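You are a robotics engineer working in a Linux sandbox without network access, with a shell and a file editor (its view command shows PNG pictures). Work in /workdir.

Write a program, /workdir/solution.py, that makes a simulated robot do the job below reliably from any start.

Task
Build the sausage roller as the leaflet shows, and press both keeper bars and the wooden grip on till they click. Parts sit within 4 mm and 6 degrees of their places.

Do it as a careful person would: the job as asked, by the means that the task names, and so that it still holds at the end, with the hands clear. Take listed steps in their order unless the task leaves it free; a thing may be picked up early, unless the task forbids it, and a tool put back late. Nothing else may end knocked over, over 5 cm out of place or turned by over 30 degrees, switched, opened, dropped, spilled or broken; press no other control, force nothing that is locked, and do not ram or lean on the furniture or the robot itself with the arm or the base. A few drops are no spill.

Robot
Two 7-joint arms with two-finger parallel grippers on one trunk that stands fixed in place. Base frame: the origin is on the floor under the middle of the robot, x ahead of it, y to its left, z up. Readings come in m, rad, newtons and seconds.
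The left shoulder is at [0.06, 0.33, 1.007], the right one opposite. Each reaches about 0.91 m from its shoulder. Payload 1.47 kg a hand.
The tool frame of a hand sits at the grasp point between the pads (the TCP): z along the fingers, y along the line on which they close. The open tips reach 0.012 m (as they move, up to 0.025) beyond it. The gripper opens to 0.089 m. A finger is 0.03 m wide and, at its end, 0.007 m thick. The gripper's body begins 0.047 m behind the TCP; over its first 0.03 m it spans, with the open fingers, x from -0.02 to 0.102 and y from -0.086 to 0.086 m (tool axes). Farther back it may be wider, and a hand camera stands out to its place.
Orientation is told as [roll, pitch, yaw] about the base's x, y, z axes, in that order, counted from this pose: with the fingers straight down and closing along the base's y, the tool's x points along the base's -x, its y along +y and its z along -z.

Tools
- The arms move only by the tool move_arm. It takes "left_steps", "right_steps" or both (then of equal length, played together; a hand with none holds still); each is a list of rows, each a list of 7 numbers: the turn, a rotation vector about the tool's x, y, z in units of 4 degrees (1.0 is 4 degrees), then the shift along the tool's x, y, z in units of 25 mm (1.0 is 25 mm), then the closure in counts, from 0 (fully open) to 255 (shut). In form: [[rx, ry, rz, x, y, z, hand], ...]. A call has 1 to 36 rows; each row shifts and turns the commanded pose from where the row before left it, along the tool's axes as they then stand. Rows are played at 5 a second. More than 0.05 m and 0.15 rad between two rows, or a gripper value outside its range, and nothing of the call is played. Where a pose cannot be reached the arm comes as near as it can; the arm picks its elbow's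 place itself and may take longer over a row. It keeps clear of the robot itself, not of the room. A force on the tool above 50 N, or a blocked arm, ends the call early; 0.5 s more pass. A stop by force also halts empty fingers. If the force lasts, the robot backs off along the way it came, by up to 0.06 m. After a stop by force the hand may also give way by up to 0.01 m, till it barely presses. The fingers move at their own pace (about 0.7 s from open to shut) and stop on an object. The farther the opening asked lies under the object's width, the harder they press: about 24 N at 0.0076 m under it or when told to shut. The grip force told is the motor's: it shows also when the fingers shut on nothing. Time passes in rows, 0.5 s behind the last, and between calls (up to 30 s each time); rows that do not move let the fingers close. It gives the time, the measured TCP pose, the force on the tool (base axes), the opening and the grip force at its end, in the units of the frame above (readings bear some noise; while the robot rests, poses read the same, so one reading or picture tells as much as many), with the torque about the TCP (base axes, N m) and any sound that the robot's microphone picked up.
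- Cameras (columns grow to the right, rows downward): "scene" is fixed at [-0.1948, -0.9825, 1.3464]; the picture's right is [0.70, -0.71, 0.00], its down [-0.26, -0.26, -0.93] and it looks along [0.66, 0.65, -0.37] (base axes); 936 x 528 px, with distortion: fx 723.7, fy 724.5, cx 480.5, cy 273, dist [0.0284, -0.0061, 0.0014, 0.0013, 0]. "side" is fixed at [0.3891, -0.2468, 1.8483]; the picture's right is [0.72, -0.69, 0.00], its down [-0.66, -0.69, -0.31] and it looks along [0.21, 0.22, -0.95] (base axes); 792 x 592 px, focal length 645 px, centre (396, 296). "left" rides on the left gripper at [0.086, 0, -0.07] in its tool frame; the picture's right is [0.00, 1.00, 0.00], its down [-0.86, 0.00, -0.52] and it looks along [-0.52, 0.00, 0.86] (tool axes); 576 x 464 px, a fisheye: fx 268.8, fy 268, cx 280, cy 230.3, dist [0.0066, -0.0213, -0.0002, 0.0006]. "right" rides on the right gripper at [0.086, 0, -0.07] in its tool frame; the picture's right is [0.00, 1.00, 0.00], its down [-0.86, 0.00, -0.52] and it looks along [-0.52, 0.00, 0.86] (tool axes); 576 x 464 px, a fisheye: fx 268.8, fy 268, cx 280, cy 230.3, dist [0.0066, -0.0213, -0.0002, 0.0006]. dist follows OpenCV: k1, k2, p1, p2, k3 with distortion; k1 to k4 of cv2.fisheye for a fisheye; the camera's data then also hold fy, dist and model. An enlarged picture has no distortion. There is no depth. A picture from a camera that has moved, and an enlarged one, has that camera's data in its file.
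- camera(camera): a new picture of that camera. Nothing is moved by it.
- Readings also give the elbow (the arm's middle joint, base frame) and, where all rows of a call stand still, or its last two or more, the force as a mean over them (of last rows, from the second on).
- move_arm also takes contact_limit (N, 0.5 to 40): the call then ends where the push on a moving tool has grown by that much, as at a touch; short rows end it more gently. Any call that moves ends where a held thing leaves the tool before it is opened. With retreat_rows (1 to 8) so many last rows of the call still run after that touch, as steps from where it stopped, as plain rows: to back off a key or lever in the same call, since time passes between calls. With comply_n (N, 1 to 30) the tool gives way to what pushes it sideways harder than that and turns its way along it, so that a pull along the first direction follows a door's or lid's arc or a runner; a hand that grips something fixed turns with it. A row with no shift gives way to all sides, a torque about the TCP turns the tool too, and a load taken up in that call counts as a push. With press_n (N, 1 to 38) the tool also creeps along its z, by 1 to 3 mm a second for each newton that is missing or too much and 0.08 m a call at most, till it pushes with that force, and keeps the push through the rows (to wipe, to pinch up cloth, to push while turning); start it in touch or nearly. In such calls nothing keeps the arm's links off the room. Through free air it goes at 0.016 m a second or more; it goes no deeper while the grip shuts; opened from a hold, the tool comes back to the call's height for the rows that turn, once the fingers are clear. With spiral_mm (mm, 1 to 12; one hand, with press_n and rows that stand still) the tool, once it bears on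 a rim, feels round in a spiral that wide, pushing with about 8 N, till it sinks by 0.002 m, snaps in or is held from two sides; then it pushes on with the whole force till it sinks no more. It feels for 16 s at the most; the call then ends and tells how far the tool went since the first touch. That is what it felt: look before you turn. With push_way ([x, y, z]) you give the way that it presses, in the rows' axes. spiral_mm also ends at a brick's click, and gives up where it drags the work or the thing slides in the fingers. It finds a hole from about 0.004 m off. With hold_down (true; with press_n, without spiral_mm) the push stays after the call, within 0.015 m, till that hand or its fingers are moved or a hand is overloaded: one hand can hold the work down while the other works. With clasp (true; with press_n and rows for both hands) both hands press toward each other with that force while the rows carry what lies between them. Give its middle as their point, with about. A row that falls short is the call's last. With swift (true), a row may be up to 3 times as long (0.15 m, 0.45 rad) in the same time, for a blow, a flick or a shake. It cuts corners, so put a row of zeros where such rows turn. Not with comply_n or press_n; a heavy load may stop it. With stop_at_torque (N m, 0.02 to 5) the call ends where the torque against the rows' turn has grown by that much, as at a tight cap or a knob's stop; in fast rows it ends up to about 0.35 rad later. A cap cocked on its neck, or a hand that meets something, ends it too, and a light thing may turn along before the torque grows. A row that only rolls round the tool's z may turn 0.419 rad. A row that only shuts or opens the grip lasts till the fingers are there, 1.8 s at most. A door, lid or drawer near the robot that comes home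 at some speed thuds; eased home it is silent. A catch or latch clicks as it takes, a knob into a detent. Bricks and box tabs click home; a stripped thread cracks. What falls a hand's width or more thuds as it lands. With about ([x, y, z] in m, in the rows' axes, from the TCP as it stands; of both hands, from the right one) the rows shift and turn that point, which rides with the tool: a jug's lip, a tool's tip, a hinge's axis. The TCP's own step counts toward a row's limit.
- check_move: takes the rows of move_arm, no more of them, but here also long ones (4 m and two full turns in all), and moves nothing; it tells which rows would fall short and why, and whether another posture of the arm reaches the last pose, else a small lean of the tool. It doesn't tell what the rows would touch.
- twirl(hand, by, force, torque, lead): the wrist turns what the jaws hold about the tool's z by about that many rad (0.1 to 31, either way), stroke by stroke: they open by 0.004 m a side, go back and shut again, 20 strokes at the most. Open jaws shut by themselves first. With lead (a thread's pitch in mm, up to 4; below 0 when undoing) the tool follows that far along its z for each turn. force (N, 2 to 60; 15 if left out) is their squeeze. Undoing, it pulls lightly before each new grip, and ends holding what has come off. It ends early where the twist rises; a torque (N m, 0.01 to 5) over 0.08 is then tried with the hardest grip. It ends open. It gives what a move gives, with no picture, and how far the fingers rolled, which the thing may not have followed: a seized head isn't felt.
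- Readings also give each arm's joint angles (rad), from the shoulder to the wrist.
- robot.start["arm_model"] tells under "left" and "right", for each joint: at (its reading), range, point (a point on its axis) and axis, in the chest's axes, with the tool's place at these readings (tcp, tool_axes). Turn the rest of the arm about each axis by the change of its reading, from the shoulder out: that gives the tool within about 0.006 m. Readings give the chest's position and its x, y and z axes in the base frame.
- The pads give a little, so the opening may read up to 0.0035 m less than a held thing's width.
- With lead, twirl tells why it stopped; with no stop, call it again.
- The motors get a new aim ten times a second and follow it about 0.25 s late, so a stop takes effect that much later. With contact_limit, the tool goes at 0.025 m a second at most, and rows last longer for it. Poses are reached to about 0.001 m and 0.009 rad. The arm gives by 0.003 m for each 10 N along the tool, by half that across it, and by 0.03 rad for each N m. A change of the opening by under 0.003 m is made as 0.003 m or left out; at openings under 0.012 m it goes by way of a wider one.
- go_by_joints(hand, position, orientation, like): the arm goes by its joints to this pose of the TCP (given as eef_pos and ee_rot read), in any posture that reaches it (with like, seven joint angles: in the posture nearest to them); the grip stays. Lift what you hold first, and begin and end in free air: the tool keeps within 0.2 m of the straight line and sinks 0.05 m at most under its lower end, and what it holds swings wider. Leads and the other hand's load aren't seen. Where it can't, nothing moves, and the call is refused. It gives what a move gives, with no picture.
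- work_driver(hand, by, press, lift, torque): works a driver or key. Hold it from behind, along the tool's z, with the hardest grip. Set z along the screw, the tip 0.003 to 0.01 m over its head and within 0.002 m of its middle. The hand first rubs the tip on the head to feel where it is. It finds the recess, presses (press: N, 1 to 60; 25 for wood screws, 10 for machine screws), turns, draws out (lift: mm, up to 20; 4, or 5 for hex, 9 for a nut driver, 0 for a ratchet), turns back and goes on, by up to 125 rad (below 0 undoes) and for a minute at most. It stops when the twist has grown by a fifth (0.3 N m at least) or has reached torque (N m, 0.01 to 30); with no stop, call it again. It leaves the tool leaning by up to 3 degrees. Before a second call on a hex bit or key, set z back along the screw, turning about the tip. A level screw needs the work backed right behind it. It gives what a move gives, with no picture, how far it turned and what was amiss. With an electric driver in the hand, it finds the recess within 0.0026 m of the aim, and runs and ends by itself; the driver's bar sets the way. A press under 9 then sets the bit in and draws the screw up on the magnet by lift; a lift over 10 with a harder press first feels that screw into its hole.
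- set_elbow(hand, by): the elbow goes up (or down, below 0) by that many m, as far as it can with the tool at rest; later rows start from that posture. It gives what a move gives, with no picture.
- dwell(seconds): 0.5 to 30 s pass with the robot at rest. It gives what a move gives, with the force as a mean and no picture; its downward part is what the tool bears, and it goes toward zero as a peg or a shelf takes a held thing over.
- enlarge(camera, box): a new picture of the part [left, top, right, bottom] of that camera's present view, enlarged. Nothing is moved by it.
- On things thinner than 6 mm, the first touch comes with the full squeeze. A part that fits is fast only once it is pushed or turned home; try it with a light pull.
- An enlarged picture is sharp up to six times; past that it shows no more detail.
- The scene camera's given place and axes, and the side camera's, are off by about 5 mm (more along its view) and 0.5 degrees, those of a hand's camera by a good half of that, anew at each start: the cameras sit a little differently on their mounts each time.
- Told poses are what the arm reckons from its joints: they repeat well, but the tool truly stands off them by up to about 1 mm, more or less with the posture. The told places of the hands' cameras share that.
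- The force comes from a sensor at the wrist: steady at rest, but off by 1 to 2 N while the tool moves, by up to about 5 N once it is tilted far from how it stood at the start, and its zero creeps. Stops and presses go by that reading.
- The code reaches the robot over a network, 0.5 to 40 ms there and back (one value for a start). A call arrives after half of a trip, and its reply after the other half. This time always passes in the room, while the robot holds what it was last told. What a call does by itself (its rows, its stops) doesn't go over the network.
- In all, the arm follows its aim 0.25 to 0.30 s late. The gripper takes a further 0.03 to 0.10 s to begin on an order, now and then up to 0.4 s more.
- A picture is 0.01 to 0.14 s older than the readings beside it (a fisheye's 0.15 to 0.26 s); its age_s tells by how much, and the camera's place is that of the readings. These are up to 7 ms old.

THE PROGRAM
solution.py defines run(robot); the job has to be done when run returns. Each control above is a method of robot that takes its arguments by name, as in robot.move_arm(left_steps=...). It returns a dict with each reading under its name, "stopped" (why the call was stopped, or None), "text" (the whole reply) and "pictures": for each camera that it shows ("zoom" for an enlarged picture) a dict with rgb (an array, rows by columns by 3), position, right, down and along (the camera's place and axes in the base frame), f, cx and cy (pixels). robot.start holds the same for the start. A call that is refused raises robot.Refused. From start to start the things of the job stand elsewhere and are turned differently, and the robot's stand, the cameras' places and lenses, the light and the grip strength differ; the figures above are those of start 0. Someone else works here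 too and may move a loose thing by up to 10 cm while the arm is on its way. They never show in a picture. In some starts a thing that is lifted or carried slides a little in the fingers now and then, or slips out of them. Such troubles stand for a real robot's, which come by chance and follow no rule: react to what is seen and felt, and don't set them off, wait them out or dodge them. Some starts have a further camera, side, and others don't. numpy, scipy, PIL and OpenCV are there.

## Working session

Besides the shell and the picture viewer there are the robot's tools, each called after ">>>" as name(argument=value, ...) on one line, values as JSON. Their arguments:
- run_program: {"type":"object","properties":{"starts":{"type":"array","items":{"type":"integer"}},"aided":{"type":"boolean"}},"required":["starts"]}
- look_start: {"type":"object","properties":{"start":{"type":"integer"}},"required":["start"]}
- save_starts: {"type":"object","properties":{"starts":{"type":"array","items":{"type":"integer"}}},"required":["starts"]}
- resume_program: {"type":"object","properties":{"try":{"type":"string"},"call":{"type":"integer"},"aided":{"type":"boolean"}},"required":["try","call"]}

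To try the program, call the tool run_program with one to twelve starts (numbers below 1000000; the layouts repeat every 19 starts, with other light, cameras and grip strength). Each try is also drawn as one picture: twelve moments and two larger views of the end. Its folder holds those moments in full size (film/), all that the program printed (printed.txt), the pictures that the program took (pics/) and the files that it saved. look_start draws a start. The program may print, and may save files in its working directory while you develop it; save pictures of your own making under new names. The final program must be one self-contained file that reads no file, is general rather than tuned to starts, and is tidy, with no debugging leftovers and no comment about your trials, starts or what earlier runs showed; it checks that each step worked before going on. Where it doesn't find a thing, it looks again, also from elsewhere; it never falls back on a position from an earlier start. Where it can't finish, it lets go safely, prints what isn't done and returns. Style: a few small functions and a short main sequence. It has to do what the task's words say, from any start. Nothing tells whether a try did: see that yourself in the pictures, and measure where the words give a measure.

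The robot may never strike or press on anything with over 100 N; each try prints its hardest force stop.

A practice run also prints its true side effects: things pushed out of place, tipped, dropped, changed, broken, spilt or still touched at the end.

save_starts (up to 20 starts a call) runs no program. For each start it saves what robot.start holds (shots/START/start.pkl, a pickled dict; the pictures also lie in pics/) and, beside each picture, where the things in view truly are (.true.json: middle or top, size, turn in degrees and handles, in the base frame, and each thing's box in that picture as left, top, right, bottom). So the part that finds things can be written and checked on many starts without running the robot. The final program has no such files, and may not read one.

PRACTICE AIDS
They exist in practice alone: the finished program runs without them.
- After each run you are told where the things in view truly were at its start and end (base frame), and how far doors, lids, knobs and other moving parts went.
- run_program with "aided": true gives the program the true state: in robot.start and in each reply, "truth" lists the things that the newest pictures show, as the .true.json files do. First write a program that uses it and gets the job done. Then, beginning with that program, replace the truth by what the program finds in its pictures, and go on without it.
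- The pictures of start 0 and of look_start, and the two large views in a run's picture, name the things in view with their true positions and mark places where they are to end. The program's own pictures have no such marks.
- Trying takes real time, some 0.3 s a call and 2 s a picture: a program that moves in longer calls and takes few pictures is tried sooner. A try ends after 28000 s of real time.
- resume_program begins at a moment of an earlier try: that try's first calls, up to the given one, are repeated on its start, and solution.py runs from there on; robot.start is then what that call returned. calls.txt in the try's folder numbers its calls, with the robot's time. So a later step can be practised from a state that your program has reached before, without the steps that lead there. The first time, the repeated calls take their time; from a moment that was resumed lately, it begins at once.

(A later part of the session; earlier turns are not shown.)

```bash
cd /workdir && wc -l src/*.py && cat src/a_geo.py src/b_see.py
```

```text
  249 src/a_geo.py
  190 src/b_see.py
  137 src/c_arm.py
  106 src/d_plan.py
  271 src/e_job.py
  953 total
"""Builds the sausage roller. Lengths are in mm, angles in degrees, poses are 4 x 4 matrices."""
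from collections import namedtuple
from functools import cache
from itertools import product

import cv2
import numpy as np
from numpy.linalg import inv, norm
from scipy.spatial.transform import Rotation

X, Y, Z = np.eye(3)
TABLE = 740


# Geometry

def turn(vector):
    return Rotation.from_rotvec(vector, degrees=True).as_matrix()


def pose(at=(0, 0, 0), axes=np.eye(3)):
    T = np.eye(4)
    T[:3, :3], T[:3, 3] = axes, at
    return T


def twist(step):
    """The pose of six numbers: a shift and a rotation vector."""
    return pose(step[:3], turn(step[3:]))


def untwist(T):
    return np.r_[T[:3, 3], Rotation.from_matrix(T[:3, :3]).as_rotvec(degrees=True)]


def spun(vector):
    return pose(axes=turn(vector))


def raised(T, height):
    return pose(height * Z) @ T


def carry(T, points):
    return np.asarray(points, float) @ T[:3, :3].T + T[:3, 3]


def wrap(angle):
    return (angle + 180) % 360 - 180


def bearing(vector):
    return np.degrees(np.arctan2(vector[1], vector[0]))


class Shape:
    """A rigid thing: the edges that a picture shows of it, and the boxes and cylinders that it fills."""

    def __init__(self):
        self.edges, self.cones, self.solids = [], [], []

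    def line(self, a, b, count):
        a, b = np.array(a, float), np.array(b, float)
        along = np.linspace(0, 1, 2 * count + 1)[1::2, None]
        self.edges.append(np.c_[a + along * (b - a), np.tile((b - a) / norm(b - a), (count, 1))])

    def ring(self, centre, axis, radius, count):
        u, v = np.roll(axis, 1), np.roll(axis, 2)
        angle = np.linspace(0, 2 * np.pi, count, endpoint=False)[:, None]
        self.edges.append(np.c_[centre + radius * (np.cos(angle) * u + np.sin(angle) * v),
                                np.cos(angle) * v - np.sin(angle) * u])

    def solid(self, low, high, axis=None):
        low, high = np.array(low, float), np.array(high, float)
        self.solids.append(((low + high) / 2, abs(high - low) / 2, axis))

    def lathe(self, origin, axis, profile, count):
        """A turned body; the profile lists places along the axis with their radii."""
        for (s0, r0), (s1, r1) in zip(profile, profile[1:]):
            for k in np.linspace(0, 1, 2 * count + 1)[1::2]:
                self.cones.append([*(origin + (s0 + k * (s1 - s0)) * axis), *axis, r0 + k * (r1 - r0),
                                   (r1 - r0) / (s1 - s0)])
            across = min(r0, r1) * (1 - abs(axis))
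            self.solid(origin + s0 * axis - across, origin + s1 * axis + across, axis)

    def outline(self, eye):
        """The edge points that face the eye, silhouettes of round parts included, and their directions."""
        rows = list(self.edges)
        if self.cones:
            centre, axis, radius, slope = np.split(np.array(self.cones), [3, 6, 7], axis=1)
            height = ((eye - centre) * axis).sum(1, keepdims=True)
            out = eye - centre - height * axis
            far = norm(out, axis=1, keepdims=True) + 1e-9
            cos = (radius + slope * height) / far
            for side in (-1, 1):
                ray = (cos * out + side * np.sqrt(np.maximum(1 - cos ** 2, 0)) * np.cross(axis, out)) / far
                rows.append(np.c_[centre + radius * ray, axis + slope * ray][abs(cos[:, 0]) < 1])
        rows = np.vstack(rows)
        rows = rows[~self.hides(eye, rows[:, :3], -0.15)]
        return rows[:, :3], rows[:, 3:]

    def hides(self, eye, points, margin):
        """Which of the points lie behind one of the solids."""
        hidden = np.zeros(len(points), bool)
        ray = eye - points + 1e-9
        for centre, half, axis in self.solids:
            start, half = points - centre, half + margin
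            ends = np.sort([(-half - start) / ray, (half - start) / ray], axis=0)
            enter, leave = ends[0].max(1), ends[1].min(1)
            if axis is not None:
                flat = 1 - abs(axis)
                a, b, c = ray ** 2 @ flat, start * ray @ flat, start ** 2 @ flat - (half * flat).max() ** 2
                root = np.sqrt(np.maximum(b * b - a * c, 0))
                enter, leave = np.maximum(enter, (-b - root) / a), np.minimum(leave, (-b + root) / a)
            hidden |= np.maximum(enter, 0) < np.minimum(leave, 1)
        return hidden

    def distance(self, points):
        """How near the nearest of the points comes to the solids."""
        nearest = np.inf
        for centre, half, axis in self.solids:
            out = abs(points - centre) - half
            if axis is not None:
                flat = 1 - abs(axis)
                out = np.c_[out @ abs(axis), norm((points - centre) * flat, axis=1) - (half * flat).max()]
            nearest = min(nearest, (norm(np.maximum(out, 0), axis=1) + np.minimum(out.max(1), 0)).min())
        return nearest


# The things of the kit. A part's x runs along its length; the frame's x points to its tab.

SIGNS = (-1, 1)


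def frame_shape():
    s = Shape()
    for i in SIGNS:
        s.solid([i * 69, -128, 0], [i * 95, 128, 4])
        s.solid([-69, i * 100, 0], [69, i * 128, 4])
        for z in (0, 4):
            s.line([i * 69, -100, z], [i * 69, 100, z], 24)
            s.line([-69, i * 100, z], [69, i * 100, z], 20)
            s.line([-95, i * 128, z], [95, i * 128, z], 20)
            s.line([95, i * 16, z], [146, i * 16, z], 12)
            s.line([146, 0, z], [146, i * 16, z], 5)
            for j in SIGNS:
                s.line([i * 95, j * 20, z], [i * 95, j * 128, z], 12)
    for x, j in product((-82, 82), SIGNS):
        s.solid([x - 6.4, j * 110, 4], [x + 6.4, j * 126, 44])
        s.lathe(np.array([x, j * 118, 0]), Z, [(44, 3), (53, 3)], 4)
        s.ring([x, j * 118, 54], Z, 2, 8)
        for y in (110, 126):
            s.line([x - 6.4, j * y, 44], [x + 6.4, j * y, 44], 5)
        for k in SIGNS:
            s.solid([x + k * 2.35, j * 100, 4], [x + k * 6.4, j * 110, 42])
            s.line([x + k * 6.4, j * 100, 44], [x + k * 6.4, j * 126, 44], 10)
            s.line([x + k * 3.8, j * 100, 44], [x + k * 3.8, j * 110, 44], 4)
            for y in (100, 126):
                s.line([x + k * 6.4, j * y, 4], [x + k * 6.4, j * y, 44], 8)
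    s.solid([95, -16, 0], [146, 16, 4])
    s.lathe(130 * X, Z, [(4, 4.9), (27, 4.9)], 6)
    s.ring([130, 0, 28], Z, 3.9, 12)
    return s


def rail_shape():
    s = Shape()
    s.solid([-109.5, -2, -20], [109.5, 2, 8])
    ends = [-109.5, *(40 * notch + k * 6.5 for notch in range(-2, 3) for k in SIGNS), 109.5]
    for a, b in zip(ends[::2], ends[1::2]):
        s.solid([a, -2, 8], [b, 2, 20])
        for k, x in zip(SIGNS, (a, b)):
            s.line([a, 2 * k, 20], [b, 2 * k, 20], 6)
            s.line([x, -1.5, 20], [x, 1.5, 20], 4)
    for notch, k in product(range(-80, 81, 40), SIGNS):
        s.line([notch - 3.5, 2 * k, 8], [notch + 3.5, 2 * k, 8], 2)
        s.line([notch + 3.5 * k, -1.5, 17], [notch + 3.5 * k, 1.5, 17], 2)
        for j in SIGNS:
            s.line([notch + 3.5 * k, 2 * j, 8], [notch + 3.5 * k, 2 * j, 17], 2)
    for k in SIGNS:
        s.line([-109.5, 2 * k, -20], [109.5, 2 * k, -20], 12)
        for j in SIGNS:
            s.line([109.5 * j, 2 * k, -20], [109.5 * j, 2 * k, 20], 6)
    return s


def bar_shape():
    s = Shape()
    s.solid([-126, -7, -7], [126, 7, 7])
    for k in SIGNS:
        s.ring([118 * k, 0, 7], Z, 3.4, 12)
        for z in (-7, 7):
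            s.line([-126, 7 * k, z], [126, 7 * k, z], 25)
            s.line([126 * k, -6, z], [126 * k, 6, z], 8)
    return s


def roller_shape():
    s = Shape()
    s.lathe(0 * X, X, [(-72, 11), (72, 11)], 12)
    for k in SIGNS:
        s.lathe(0 * X, k * X, [(73, 5.5), (78, 5.5)], 5)
        s.lathe(0 * X, k * X, [(79, 3), (90, 3)], 8)
        for along, radius, count in ((73, 10, 24), (78.8, 4.7, 12), (91, 2.2, 8)):
            s.ring(k * along * X, X, radius, count)
    return s


def grip_shape():
    s = Shape()
    s.lathe(0 * X, X, [(-33, 12), (-21, 12), (-9, 12), (2, 12.9), (13, 14.1), (20, 14.3), (29, 13.2), (33, 5.7)], 5)
    s.ring(-33 * X, X, 12, 32)
    s.ring(29 * X, X, 13.2, 24)
    return s


def tray_shape(half_width):
    s = Shape()
    s.solid([-140, -half_width, 0], [140, half_width, 4])
    for k in SIGNS:
        s.solid([140 * k, -half_width, 0], [137 * k, half_width, 14])
        s.solid([-140, half_width * k, 0], [140, (half_width - 3) * k, 14])
        for inset, z in ((0, 0), (0, 14), (3, 14)):
            x, y = 140 - inset, half_width - inset
            s.line([x * k, -y, z], [x * k, y, z], 20)
            s.line([-x, y * k, z], [x, y * k, z], 20)
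    return s


SHAPES = {"frame": frame_shape(), "rail": rail_shape(), "bar": bar_shape(), "roller": roller_shape(),
          "grip": grip_shape(), "rail tray": tray_shape(130), "roller tray": tray_shape(115)}


def hand_shape(width):
    """The gripper at this opening, in the tool's axes."""
    s, tip = Shape(), 24.5 - 12.5 * (max(width - 30, 0) / 59) ** 1.5
    for k in SIGNS:
        for half, thick, back, front in ((16, 7, 42, 0), (9, 13, 60, 10), (18, 36, 75, 40)):
            s.solid([-half, k * width / 2, tip - back], [half, k * (width / 2 + thick), tip - front])
    s.solid([-30, -50, -150], [30, 50, -44])
    s.solid([-60, -25, -125], [-30, 25, -80])
    return s


class Thing:
    def __init__(self, kind, T, score=1.0):
        self.kind, self.shape, self.T, self.score = kind, SHAPES[kind], T, score


# Seeing

class View:
    """A picture, its camera's pose and the things that may stand in the way."""

    def __init__(self, picture, mount=np.eye(4), screens=()):
        self.data, self.screens = picture, list(screens)
        axes = np.array([picture["right"], picture["down"], picture["along"]]).T
        self.T = pose(1000 * np.array(picture["position"]), Rotation.from_matrix(axes).as_matrix()) @ mount
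        self.image = cv2.GaussianBlur(np.log(picture["rgb"].astype(np.float32) + 20), (0, 0), 0.8)

    def pixels(self, points):
        x, y, z = np.moveaxis(carry(inv(self.T), points), -1, 0)
        lens = self.data
        if lens.get("model") == "fisheye":
            off = np.hypot(x, y) + 1e-9
            angle = np.arctan2(off, z)
            scale = angle * np.polyval([*lens["dist"][::-1], 1], np.minimum(angle, 1.3) ** 2) / off
        else:
            scale = 1 / np.maximum(z, 1e-3)
        return np.stack([lens["cx"] + lens["f"] * scale * x, lens["cy"] + lens.get("fy", lens["f"]) * scale * y], -1)

    def inside(self, uv):
        lens, (height, width) = self.data, self.image.shape[:2]
        ok = (uv.min(-1) > 3) & (uv[..., 0] < width - 4) & (uv[..., 1] < height - 4)
        if lens.get("model") == "fisheye":
            ok &= norm(uv - [lens["cx"], lens["cy"]], axis=-1) < 1.03 * lens["f"]
        return ok

    def sample(self, uv):
        return cv2.remap(self.image, uv.astype(np.float32), None, cv2.INTER_LINEAR, borderMode=cv2.BORDER_REPLICATE)

    def edges(self, shape, T):
        """The shape's edge points in sight, their normals in the picture and their pixels per mm."""
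        eye = self.T[:3, 3]
        points, ways = shape.outline(carry(inv(T), eye))
        points, ways = carry(T, points), ways @ T[:3, :3].T
        uv = self.pixels(points)
        along = self.pixels(points + ways) - uv
        scale = norm(self.pixels(points + self.T[:3, 0]) - uv, axis=1)
        ok = self.inside(uv) & (norm(along, axis=1) > 0.25 * scale)
        for screen, at in self.screens:
            ok[ok] = ~screen.hides(carry(inv(at), eye), carry(inv(at), points[ok]), 0.3)
        return points[ok], along[ok, ::-1] * [1, -1] / norm(along[ok], axis=1, keepdims=True), scale[ok]

    def contrasts(self, points, normal, reach, count):
        """For each point the picture's contrast at so many steps along its normal, reach pixels to either side."""
        across = self.pixels(points)[:, None] + np.linspace(-reach, reach, count).T[..., None] * normal[:, None]
        side = (normal[:, ::-1] * [1, -1])[:, None]
        gap = np.maximum(2 * reach / count, 0.75)[:, None, None] * normal[:, None]
        slope = sum(self.sample(across + k * side + gap) - self.sample(across + k * side - gap) for k in (-2, 0, 2))
        contrast = norm(slope, axis=2) / 3
        return contrast, contrast * (contrast >= cv2.dilate(contrast, np.ones((1, 3))))

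    def offsets(self, points, normal, reach):
        """For each point the way to the likeliest edge along its normal, and how clear that edge is."""
        contrast, peaks = self.contrasts(points, normal, reach, 25)
        steps, each = np.linspace(-1, 1, 25), np.arange(len(points))
        best = (peaks * np.exp(-2 * steps ** 2))[:, 1:-1].argmax(1) + 1
        before, top, after = (contrast[each, best + k] for k in (-1, 0, 1))
        way = steps[best] + np.clip((before - after) / np.minimum(before - 2 * top + after, -1e-6), -1, 1) / 24
        return way * reach, (np.minimum(peaks[each, best] / 0.08, 1) * (1 - way ** 2)) ** 2

    def leverage(self, T, points, normal):
        """How far the points move along their normals for each of the six numbers of a twist of T."""
        slopes = ((self.pixels(points + np.eye(3)[:, None]) - self.pixels(points)) * normal).sum(2).T @ T[:3, :3]
        return np.c_[slopes, np.radians(np.cross(carry(inv(T), points), slopes))]


LYING = (3, 3, 0.3, 0.1, 0.1, 2)
GUESSES = np.random.default_rng(0).normal(size=(5000, 6))


def vote(views, shape, T, basis, spread):
    """Of many twists about the basis, the one that lays most of the shape's edges on edges of the pictures."""
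    votes = -0.5 * (GUESSES ** 2).sum(1)
    for view in views:
        points, normal, scale = view.edges(shape, T)
        if len(points):
            peaks = view.contrasts(points, normal, 15 * scale, 91)[1]
            evidence = cv2.blur(cv2.dilate(peaks / (peaks + 0.1), np.ones((1, 3))), (3, 1))
            shifts = view.leverage(basis, points, normal) / scale[:, None] @ (GUESSES * spread).T
            votes += np.take_along_axis(evidence, np.clip(45.5 + 3 * shifts, 0, 90).astype(int), 1).sum(0)
    return GUESSES[votes.argmax()] * spread


def fit(views, kind, T, spread=LYING, axes=np.eye(3), reach=2.5, mount_spread=None):
    """Lay a thing's edges on the pictures' edges, straying from T by about spread along and about the axes.

    Gives the thing, scored by the share of its edges that were found. With mount_spread the camera is taken
    to stray on its mount too, and the views are corrected for that.
    """
    shape, basis, cameras = SHAPES[kind], pose(T[:3, 3], axes), [view.T for view in views]
    x, trust = np.zeros(12), np.r_[spread, mount_spread or 6 * [1e-4]] ** -2.0
    for share in () if mount_spread else (1, 0.3):
        at = basis @ twist(x[:6])
        x[:6] += vote(views, shape, at @ inv(basis) @ T, at, share * np.array(spread))
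    for within in np.geomspace(reach, 0.7, 6):
        at = basis @ twist(x[:6])
        normal_matrix, pull, found = np.diag(trust), -trust * x, [np.zeros(5)]
        for view in views:
            points, normal, scale = view.edges(shape, at @ inv(basis) @ T)
            if len(points):
                offset, clear = view.offsets(points, normal, np.maximum(within * scale, 2))
                rows = np.c_[view.leverage(at, points, normal), -view.leverage(view.T, points, normal)]
                weight = clear / ((0.4 * scale) ** 2 + 1)
                normal_matrix += weight * rows.T @ rows
                pull += weight * offset @ rows
                found.append(clear)
        x += np.linalg.solve(normal_matrix, pull)
        for view, camera in zip(views, cameras):
            view.T = camera @ twist(x[6:])
    return Thing(kind, basis @ twist(x[:6]) @ inv(basis) @ T, np.concatenate(found).mean())


def spots(xs, ys):
    return list(product(xs, ys))


def both(*values):
    return [k * value for value in values for k in SIGNS]


def border(x, y):
    return spots(np.linspace(-x, x, 9), both(y)) + spots(both(x), np.linspace(-y, y, 9))


# The ways a thing may rest: its kind, its pose over the support, the height at which it shows from above,
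# and marks, each a paint with the spots that show it and the spots that do not.
RESTS = [
    ("frame", pose(), 4, [("dark", border(74, 105) + border(90, 123) + spots([110, 125, 140], both(10)),
                           border(63, 94) + border(101, 134) + spots([110, 125, 140], both(22)))]),
    ("rail tray", pose(), 10, [("brown", border(135, 125), border(145, 135))]),
    ("roller tray", pose(), 10, [("brown", border(135, 110), border(145, 120))]),
    ("rail", pose(20 * Z), 40, [("bright", spots(both(12, 20, 28, 52, 60, 68, 92, 100, 106), [0]),
                                 spots(both(20, 60, 100), both(6)) + spots(both(113, 120, 128), [0]))]),
    ("bar", pose(7 * Z), 10, [("black", spots(both(20, 50, 80, 110, 124), both(4)),
                               spots(both(20, 70, 120), both(13)) + spots(both(132, 138), both(3)))]),
    ("roller", pose(11 * Z), 12, [("gleam", spots(np.linspace(-66, 66, 12), [0]), spots(both(100), both(0, 4))),
                                  ("dark", spots(both(76), both(1.5)), spots(both(76), both(15)))]),
    ("grip", pose(13.3 * Z, turn(-3 * Y)), 14, [("red", spots(range(-30, 31, 10), both(8)), border(38, 18))]),
    ("grip", pose(33 * Z, turn(-90 * Y)), 60, [("red", border(7, 7), border(20, 20))]),
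]
CELL = 1.5


def paints(image):
    """How much each cell of a top view shows each of the paints."""
    white = np.median(image[image[..., 2] >= np.percentile(image[..., 2], 75)], axis=0)
    red, green, blue = np.moveaxis(image - white, 2, 0)
    bright = image[..., 2] - cv2.medianBlur(np.uint8(40 * image[..., 2]), 25) / 40
    dark = cv2.medianBlur(np.uint8(40 * image[..., 0]), 71) / 40 - image[..., 0]
    brown = (green - blue - 0.1) / 0.12
    maps = {"bright": bright / 0.3, "gleam": cv2.dilate(bright, np.ones((5, 5))) / 0.3, "dark": dark / 0.5,
            "black": np.minimum(dark / 0.4, 1 - brown), "brown": brown,
            "red": np.minimum(red - green - 0.14, red - 2 * green + blue - 0.02) / 0.08}
    return {name: np.clip(paint, 0, 1).astype("f") for name, paint in maps.items()}


def search(view, level, marks, centre, reach):
    """The places and turns, within reach of a spot, at which a top view bears the marks; the best come first."""
    rim = int(max(norm(spot) for _, on, off in marks for spot in on + off) / CELL) + 2
    size = 2 * int(reach / CELL)
    steps = CELL * (np.arange(size + 2 * rim) - size // 2 - rim)
    ground = np.stack(np.meshgrid(centre[0] + steps, centre[1] + steps, level, indexing="ij"), -1)[:, :, 0]
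    uv = view.pixels(ground)
    maps = {name: paint * view.inside(uv) for name, paint in paints(view.sample(uv)).items()}
    best, yaws = np.zeros((size, size), "f"), np.zeros((size, size))
    for yaw in np.arange(0, 360, 100 / rim):
        score = np.zeros_like(best)
        for name, on, off in marks:
            for group, weight in ((on, 1), (off, -1)):
                cells = np.rint(rim + np.array(group) @ turn(yaw * Z)[:2, :2].T / CELL).astype(int)
                score += weight / len(group) / len(marks) * sum(maps[name][i:i + size, j:j + size] for i, j in cells)
        yaws[score > best] = yaw
        best = np.maximum(best, score)
    found = []
    while best.max() > 0.45 and len(found) < 8:
        i, j = np.unravel_index(best.argmax(), best.shape)
        found.append((best[i, j], ground[i + rim, j + rim], yaws[i, j]))
        cv2.ellipse(best, (j, i), (rim // 2, 8), 90 - yaws[i, j], 0, 360, 0, -1)
    return found


def refit(views, kind, T, spread=LYING):
    """A fit of a loose part, which may lie the other way round."""
    starts = [pose(T[:3, 3], turn(yaw * Z) @ T[:3, :3]) for yaw in ((0, 180) if kind == "grip" else (0,))]
    return max((fit(views, kind, start, spread) for start in starts), key=lambda thing: thing.score)
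```

```bash
cd /workdir && cat src/c_arm.py src/d_plan.py
```

```text
# The arms

DOWN = np.diag([-1.0, 1.0, -1.0])
CAMERA = pose([86, 0, -70], np.array([[0, 1, 0], [-0.8559, 0, -0.5171], [-0.5171, 0, 0.8559]]).T)
LONGEST = 643


class Trouble(Exception):
    """A step did not work."""


def pointing(roll, pitch, yaw):
    """The tool's axes for an orientation as the robot tells it."""
    return Rotation.from_euler("xyz", [roll, pitch, yaw], degrees=True).as_matrix() @ DOWN


def angles_of(T):
    return Rotation.from_matrix(T[:3, :3] @ DOWN).as_euler("xyz", degrees=True)


def camera_over(spot, height, yaw, pitch=25):
    """The tool pose that puts the hand's camera at this height over a spot of the table."""
    axes = pointing(0, pitch, yaw)
    return pose([*spot, TABLE + height] - axes @ CAMERA[:3, 3], axes)


class Arm:
    def __init__(self, robot, side):
        self.robot, self.side = robot, side
        model = robot.start["arm_model"][side]
        self.shoulder = 1000 * (np.array(robot.start["chest position"]) + model["point"][0])
        self.outward, self.twist_sign = np.sign(self.shoulder[1]), np.sign(model["axis"][6][2])
        self.home = camera_over([620, 350 * self.outward], 340, 180)
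        self.closure, self.mount, self.heard = 0, np.eye(4), ""
        self.note(robot.start)
        self.aim = self.T

    def note(self, reply):
        def read(name):
            return np.array(reply[f"{self.side}_{name}"])
        self.T = pose(1000 * read("eef_pos"), pointing(*np.degrees(read("ee_rot"))))
        self.width, self.force = 1000 * read("grip_width"), read("force")
        self.twist = self.twist_sign * np.degrees(read("joint angles")[6])

    def stretch(self, T):
        """How far from the shoulder the wrist has to stand for this tool pose."""
        way = self.shoulder - T[..., :3, 3] + 247 * T[..., :3, 2]
        along = (way * T[..., :3, 2]).sum(-1)
        return np.hypot(along, np.sqrt((way ** 2).sum(-1) - along ** 2) - 76)

    def twist_for(self, T):
        """The last joint's angle for this tool pose; 0 has the camera on the far side."""
        return wrap(bearing(T[..., :3, 0].T) - bearing((T[..., :3, 3] - self.shoulder).T))

    def effort(self, T):
        """How awkward these tool poses are; infinite where the arm does not reach."""
        stretch, twist_angle, fingers = self.stretch(T), self.twist_for(T), T[..., :3, 2]
        out = (T[..., :3, 3] - self.shoulder)[..., :2]
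        outward = (fingers[..., :2] * out).sum(-1) / norm(out, axis=-1)
        ok = (stretch < LONGEST) & (abs(twist_angle) < 150) & (fingers[..., 2] < -0.5) & (outward > -0.3)
        ok &= T[..., 2, 0] > -0.3
        cost = np.maximum(stretch - 620, 0) / 20 + (twist_angle / 110) ** 2 + 6 * abs(T[..., 2, 1])
        return np.where(ok, cost + 5 * np.maximum(-T[..., 2, 0], 0), np.inf)

    def play(self, poses, rest=0, **options):
        """Run through the poses, then rest for some rows. Gives the reason if the arm stopped early."""
        poses = [self.aim, *poses]
        steps = [untwist(inv(a) @ b) for a, b in zip(poses, poses[1:])] + rest * [np.zeros(6)]
        rows = [[*(step[3:] / 4).tolist(), *(step[:3] / 25).tolist(), self.closure] for step in steps]
        for first in range(0, len(rows), 36):
            reply = self.robot.move_arm(**{f"{self.side}_steps": rows[first:first + 36]}, **options)
            self.note(reply)
            self.heard += reply["text"]
            if reply["stopped"]:
                break
        self.aim = self.T if reply["stopped"] else poses[-1] @ twist(untwist(inv(poses[-1]) @ self.T) / 2)
        return reply["stopped"]

    def move(self, *targets, step=35, **options):
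        """Go through the targets in straight lines, drawn in where the arm is too short."""
        poses, here, twist_angle = [], self.aim, self.twist
        for target in targets:
            a, b = angles_of(here), angles_of(target)
            swing = bearing(target[:3, 3] - self.shoulder) - bearing(here[:3, 3] - self.shoulder)
            about = self.twist_for(target) - twist_angle + swing
            change = np.r_[b[:2] - a[:2], about + wrap(b[2] - a[2] - about)]
            way = target[:3, 3] - here[:3, 3]
            count = int(max(norm(way) / step, abs(change).sum() / 7.5)) + 1
            for k in np.arange(1, count + 1) / count:
                T = pose(here[:3, 3] + k * way, pointing(*(a + k * change)))
                while k < 1 and self.stretch(T) > LONGEST + 3:
                    T[:2, 3] += 0.002 * (self.shoulder - T[:3, 3])[:2]
                poses.append(T)
            here, twist_angle = target, self.twist_for(target)
        return self.play(poses, **options)

    def go(self, *targets, **options):
        """A move that has to arrive."""
        stopped = self.move(*targets, **options)
        if stopped or norm((self.T - targets[-1])[:3, 3]) > 5:
            raise Trouble(f"the {self.side} arm did not arrive ({stopped})")

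    def settle(self, target, points, within=0.5):
        """Go to a pose and trim it till these points of the held thing stand plumb with their places."""
        for attempt in range(6):
            self.go(target, step=10, rest=2)
            if norm((carry(self.T, points) - carry(target, points))[:, :2], axis=1).max() < within + 0.1 * attempt:
                break

    def travel(self, target, height, **options):
        """Go to a pose by way of at least this height over the table."""
        level = max(TABLE + height, min(self.aim[2, 3], target[2, 3]))
        corners = [raised(T, level - T[2, 3]) for T in (self.aim, target) if T[2, 3] < level - 1]
        self.go(*corners, target, **options)

    def open_to(self, width):
        self.closure = float(np.clip((89.9 - width) / 0.352, 0, 255))

    def grip(self, width):
        self.open_to(width)
        return self.play([], rest=2)

    def look(self, screens=(), around=None, size=None):
        """A picture of the hand's camera: whole, or enlarged to size mm round a point."""
        if around is None:
            picture = self.robot.camera(camera=self.side)["pictures"][self.side]
        else:
            lens = View(self.robot.start["pictures"][self.side])
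            lens.T = self.T @ CAMERA @ self.mount
            half = lens.data["f"] * np.arctan(size / 2 / norm(around - lens.T[:3, 3]))
            limit = np.array(lens.image.shape[1::-1])
            middle = np.clip(lens.pixels(around), half, limit - half)
            box = np.clip([middle - half, middle + half], 0, limit).ravel().tolist()
            picture = self.robot.enlarge(camera=self.side, box=box)["pictures"]["zoom"]
        return View(picture, self.mount, [(hand_shape(self.width), self.T), *((t.shape, t.T) for t in screens)])


# Choosing grasps

def tip_of(width):
    return hand_shape(width).solids[0][0][2] + 21


@cache
def hand_points(width):
    """Points that fill the gripper and its camera."""
    shape, points = hand_shape(width), []
    shape.solid([30, -18, -105], [108, 18, -65])
    for centre, half, _ in shape.solids:
        gap = 4 if half.min() < 8 else 9
        points += product(*(np.linspace(c - h, c + h, int(2 * h / gap) + 2) for c, h in zip(centre, half)))
    return np.array(points)


def clearance(T, width, things):
    """How near the hand, so placed and opened, comes to the table or one of the things."""
    points = carry(T, hand_points(width))
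    points = points[points[:, 2] < points[:, 2].min() + 90]
    near = [thing for thing in things if thing.shape.distance(carry(inv(thing.T), points[::40])) < 40]
    return min([points[:, 2].min() - TABLE, *(thing.shape.distance(carry(inv(thing.T), points)) for thing in near)])


# For each part: its width between the pads, and where along it, how deep and at what lean the pads may take it.
# The depth is that of the pads' foremost corner past the part's axis. The first of each is liked best.
HOLDS = {
    "rail": (4, (0, *both(15, 30)), (10,), (20, 10, 0, 30, 40)),
    "bar": (14, (0, *both(20, 40, 60)), (3.5,), (15, 0, 25, 35)),
    "roller": (22, (0, *both(20)), (7, 5, 3, 1), (0, 10, 20, 30)),
    "grip": (27, (6, -6, 16, -16), (9, 6, 3), (45, 35, 55, 20, 0)),
}


@cache
def grasps(kind):
    """The ways to hold a part: a cost, the tool's pose in the part's axes and the width between the pads."""
    width, alongs, depths, leans = HOLDS[kind]
    ways = []
    for along, depth, lean, end in product(alongs, depths, leans, (0, 180)):
        sin, cos = np.sin(np.radians(lean)), np.cos(np.radians(lean))
        T = pose([0, 0, 16 * sin - depth], pointing(0, lean, 180)) @ pose(-tip_of(width) * Z)
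        cost = abs(along - alongs[0]) / 15 + (depths[0] - depth) ** 2 / 5 + abs(lean - leans[0]) / 15
        ways.append((cost, pose(along * X) @ spun(end * Z) @ T, width))
    if kind == "grip":
        for lean in (0, 10, 20, 30):
            ways.append((lean / 30, spun(90 * Y) @ pose(10 * Z, pointing(0, lean, 180)) @ pose(-tip_of(28) * Z), 28))
        for aside in (0, *both(6)):
            ways.append((5, pose([0, aside, -7], pointing(0, 0, 90)) @ pose(-tip_of(66) * Z), 66))
            ways.append((5, pose([0, aside, -7], pointing(0, 0, 270)) @ pose(-tip_of(66) * Z), 66))
    return sorted(ways, key=lambda way: way[0])


@cache
def likenesses(kind):
    """The turns of a part that make no difference."""
    rolls = range(0, 360, 5) if kind in ("roller", "grip") else [0]
    ends = [0] if kind == "grip" else [0, 180]
    return np.array([spun(end * Z) @ spun(roll * X) for end, roll in product(ends, rolls)])


def stance(poses, efforts, width, things, gaps, limit):
    """The cheapest of these tool poses at a part that has room: its cost, the pose and the opening."""
    best = limit, None, None
    for index in np.argsort(efforts)[:12]:
        T = poses[index]
        if efforts[index] >= best[0]:
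            break
        if (shut := clearance(T, width, things)) > 1:
            for gap in gaps:
                room = min(gap, shut, clearance(T, width + 2 * gap, things))
                cost = efforts[index] + max(4 - room, 0) ** 2 / 2
                if room > 1 and cost < best[0] and clearance(T @ pose(-15 * Z), width + 2 * gap, things) > 1:
                    best = cost, T, width + 2 * gap
                if room == min(gap, shut):
                    break
    return best


Transfer = namedtuple("Transfer", "cost arm take opening give release width")


def plan_transfer(arms, part, goal, things, limit=20):
    """The cheapest way to bring a part to a goal in one grasp, if there is one."""
    best = None
    for (cost, grasp, width), arm in product(grasps(part.kind), arms):
        takes, gives = (T @ likenesses(part.kind) @ grasp for T in (part.T, goal))
        taking, giving = arm.effort(takes), arm.effort(gives)
        take = stance(takes, taking, width, things, (8, 5, 3), limit - cost - giving.min())
        if take[1] is not None:
            give = stance(gives, giving, width, things, (4, 2.5), limit - cost - take[0])
            if give[1] is not None:
                best = Transfer(cost + take[0] + give[0], arm, *take[1:], *give[1:], width)
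                limit = best.cost - 0.3
    return best


SEATS = [
    *(("rail", pose([82 * k, 0, 24], turn(90 * Z))) for k in SIGNS),
    *(("roller", pose([0, y, 35])) for y in range(-80, 81, 40)),
    *(("bar", pose([82 * k, 0, 51], turn(90 * Z))) for k in SIGNS),
    ("grip", pose([130, 0, 37], turn(-90 * Y))),
]
```

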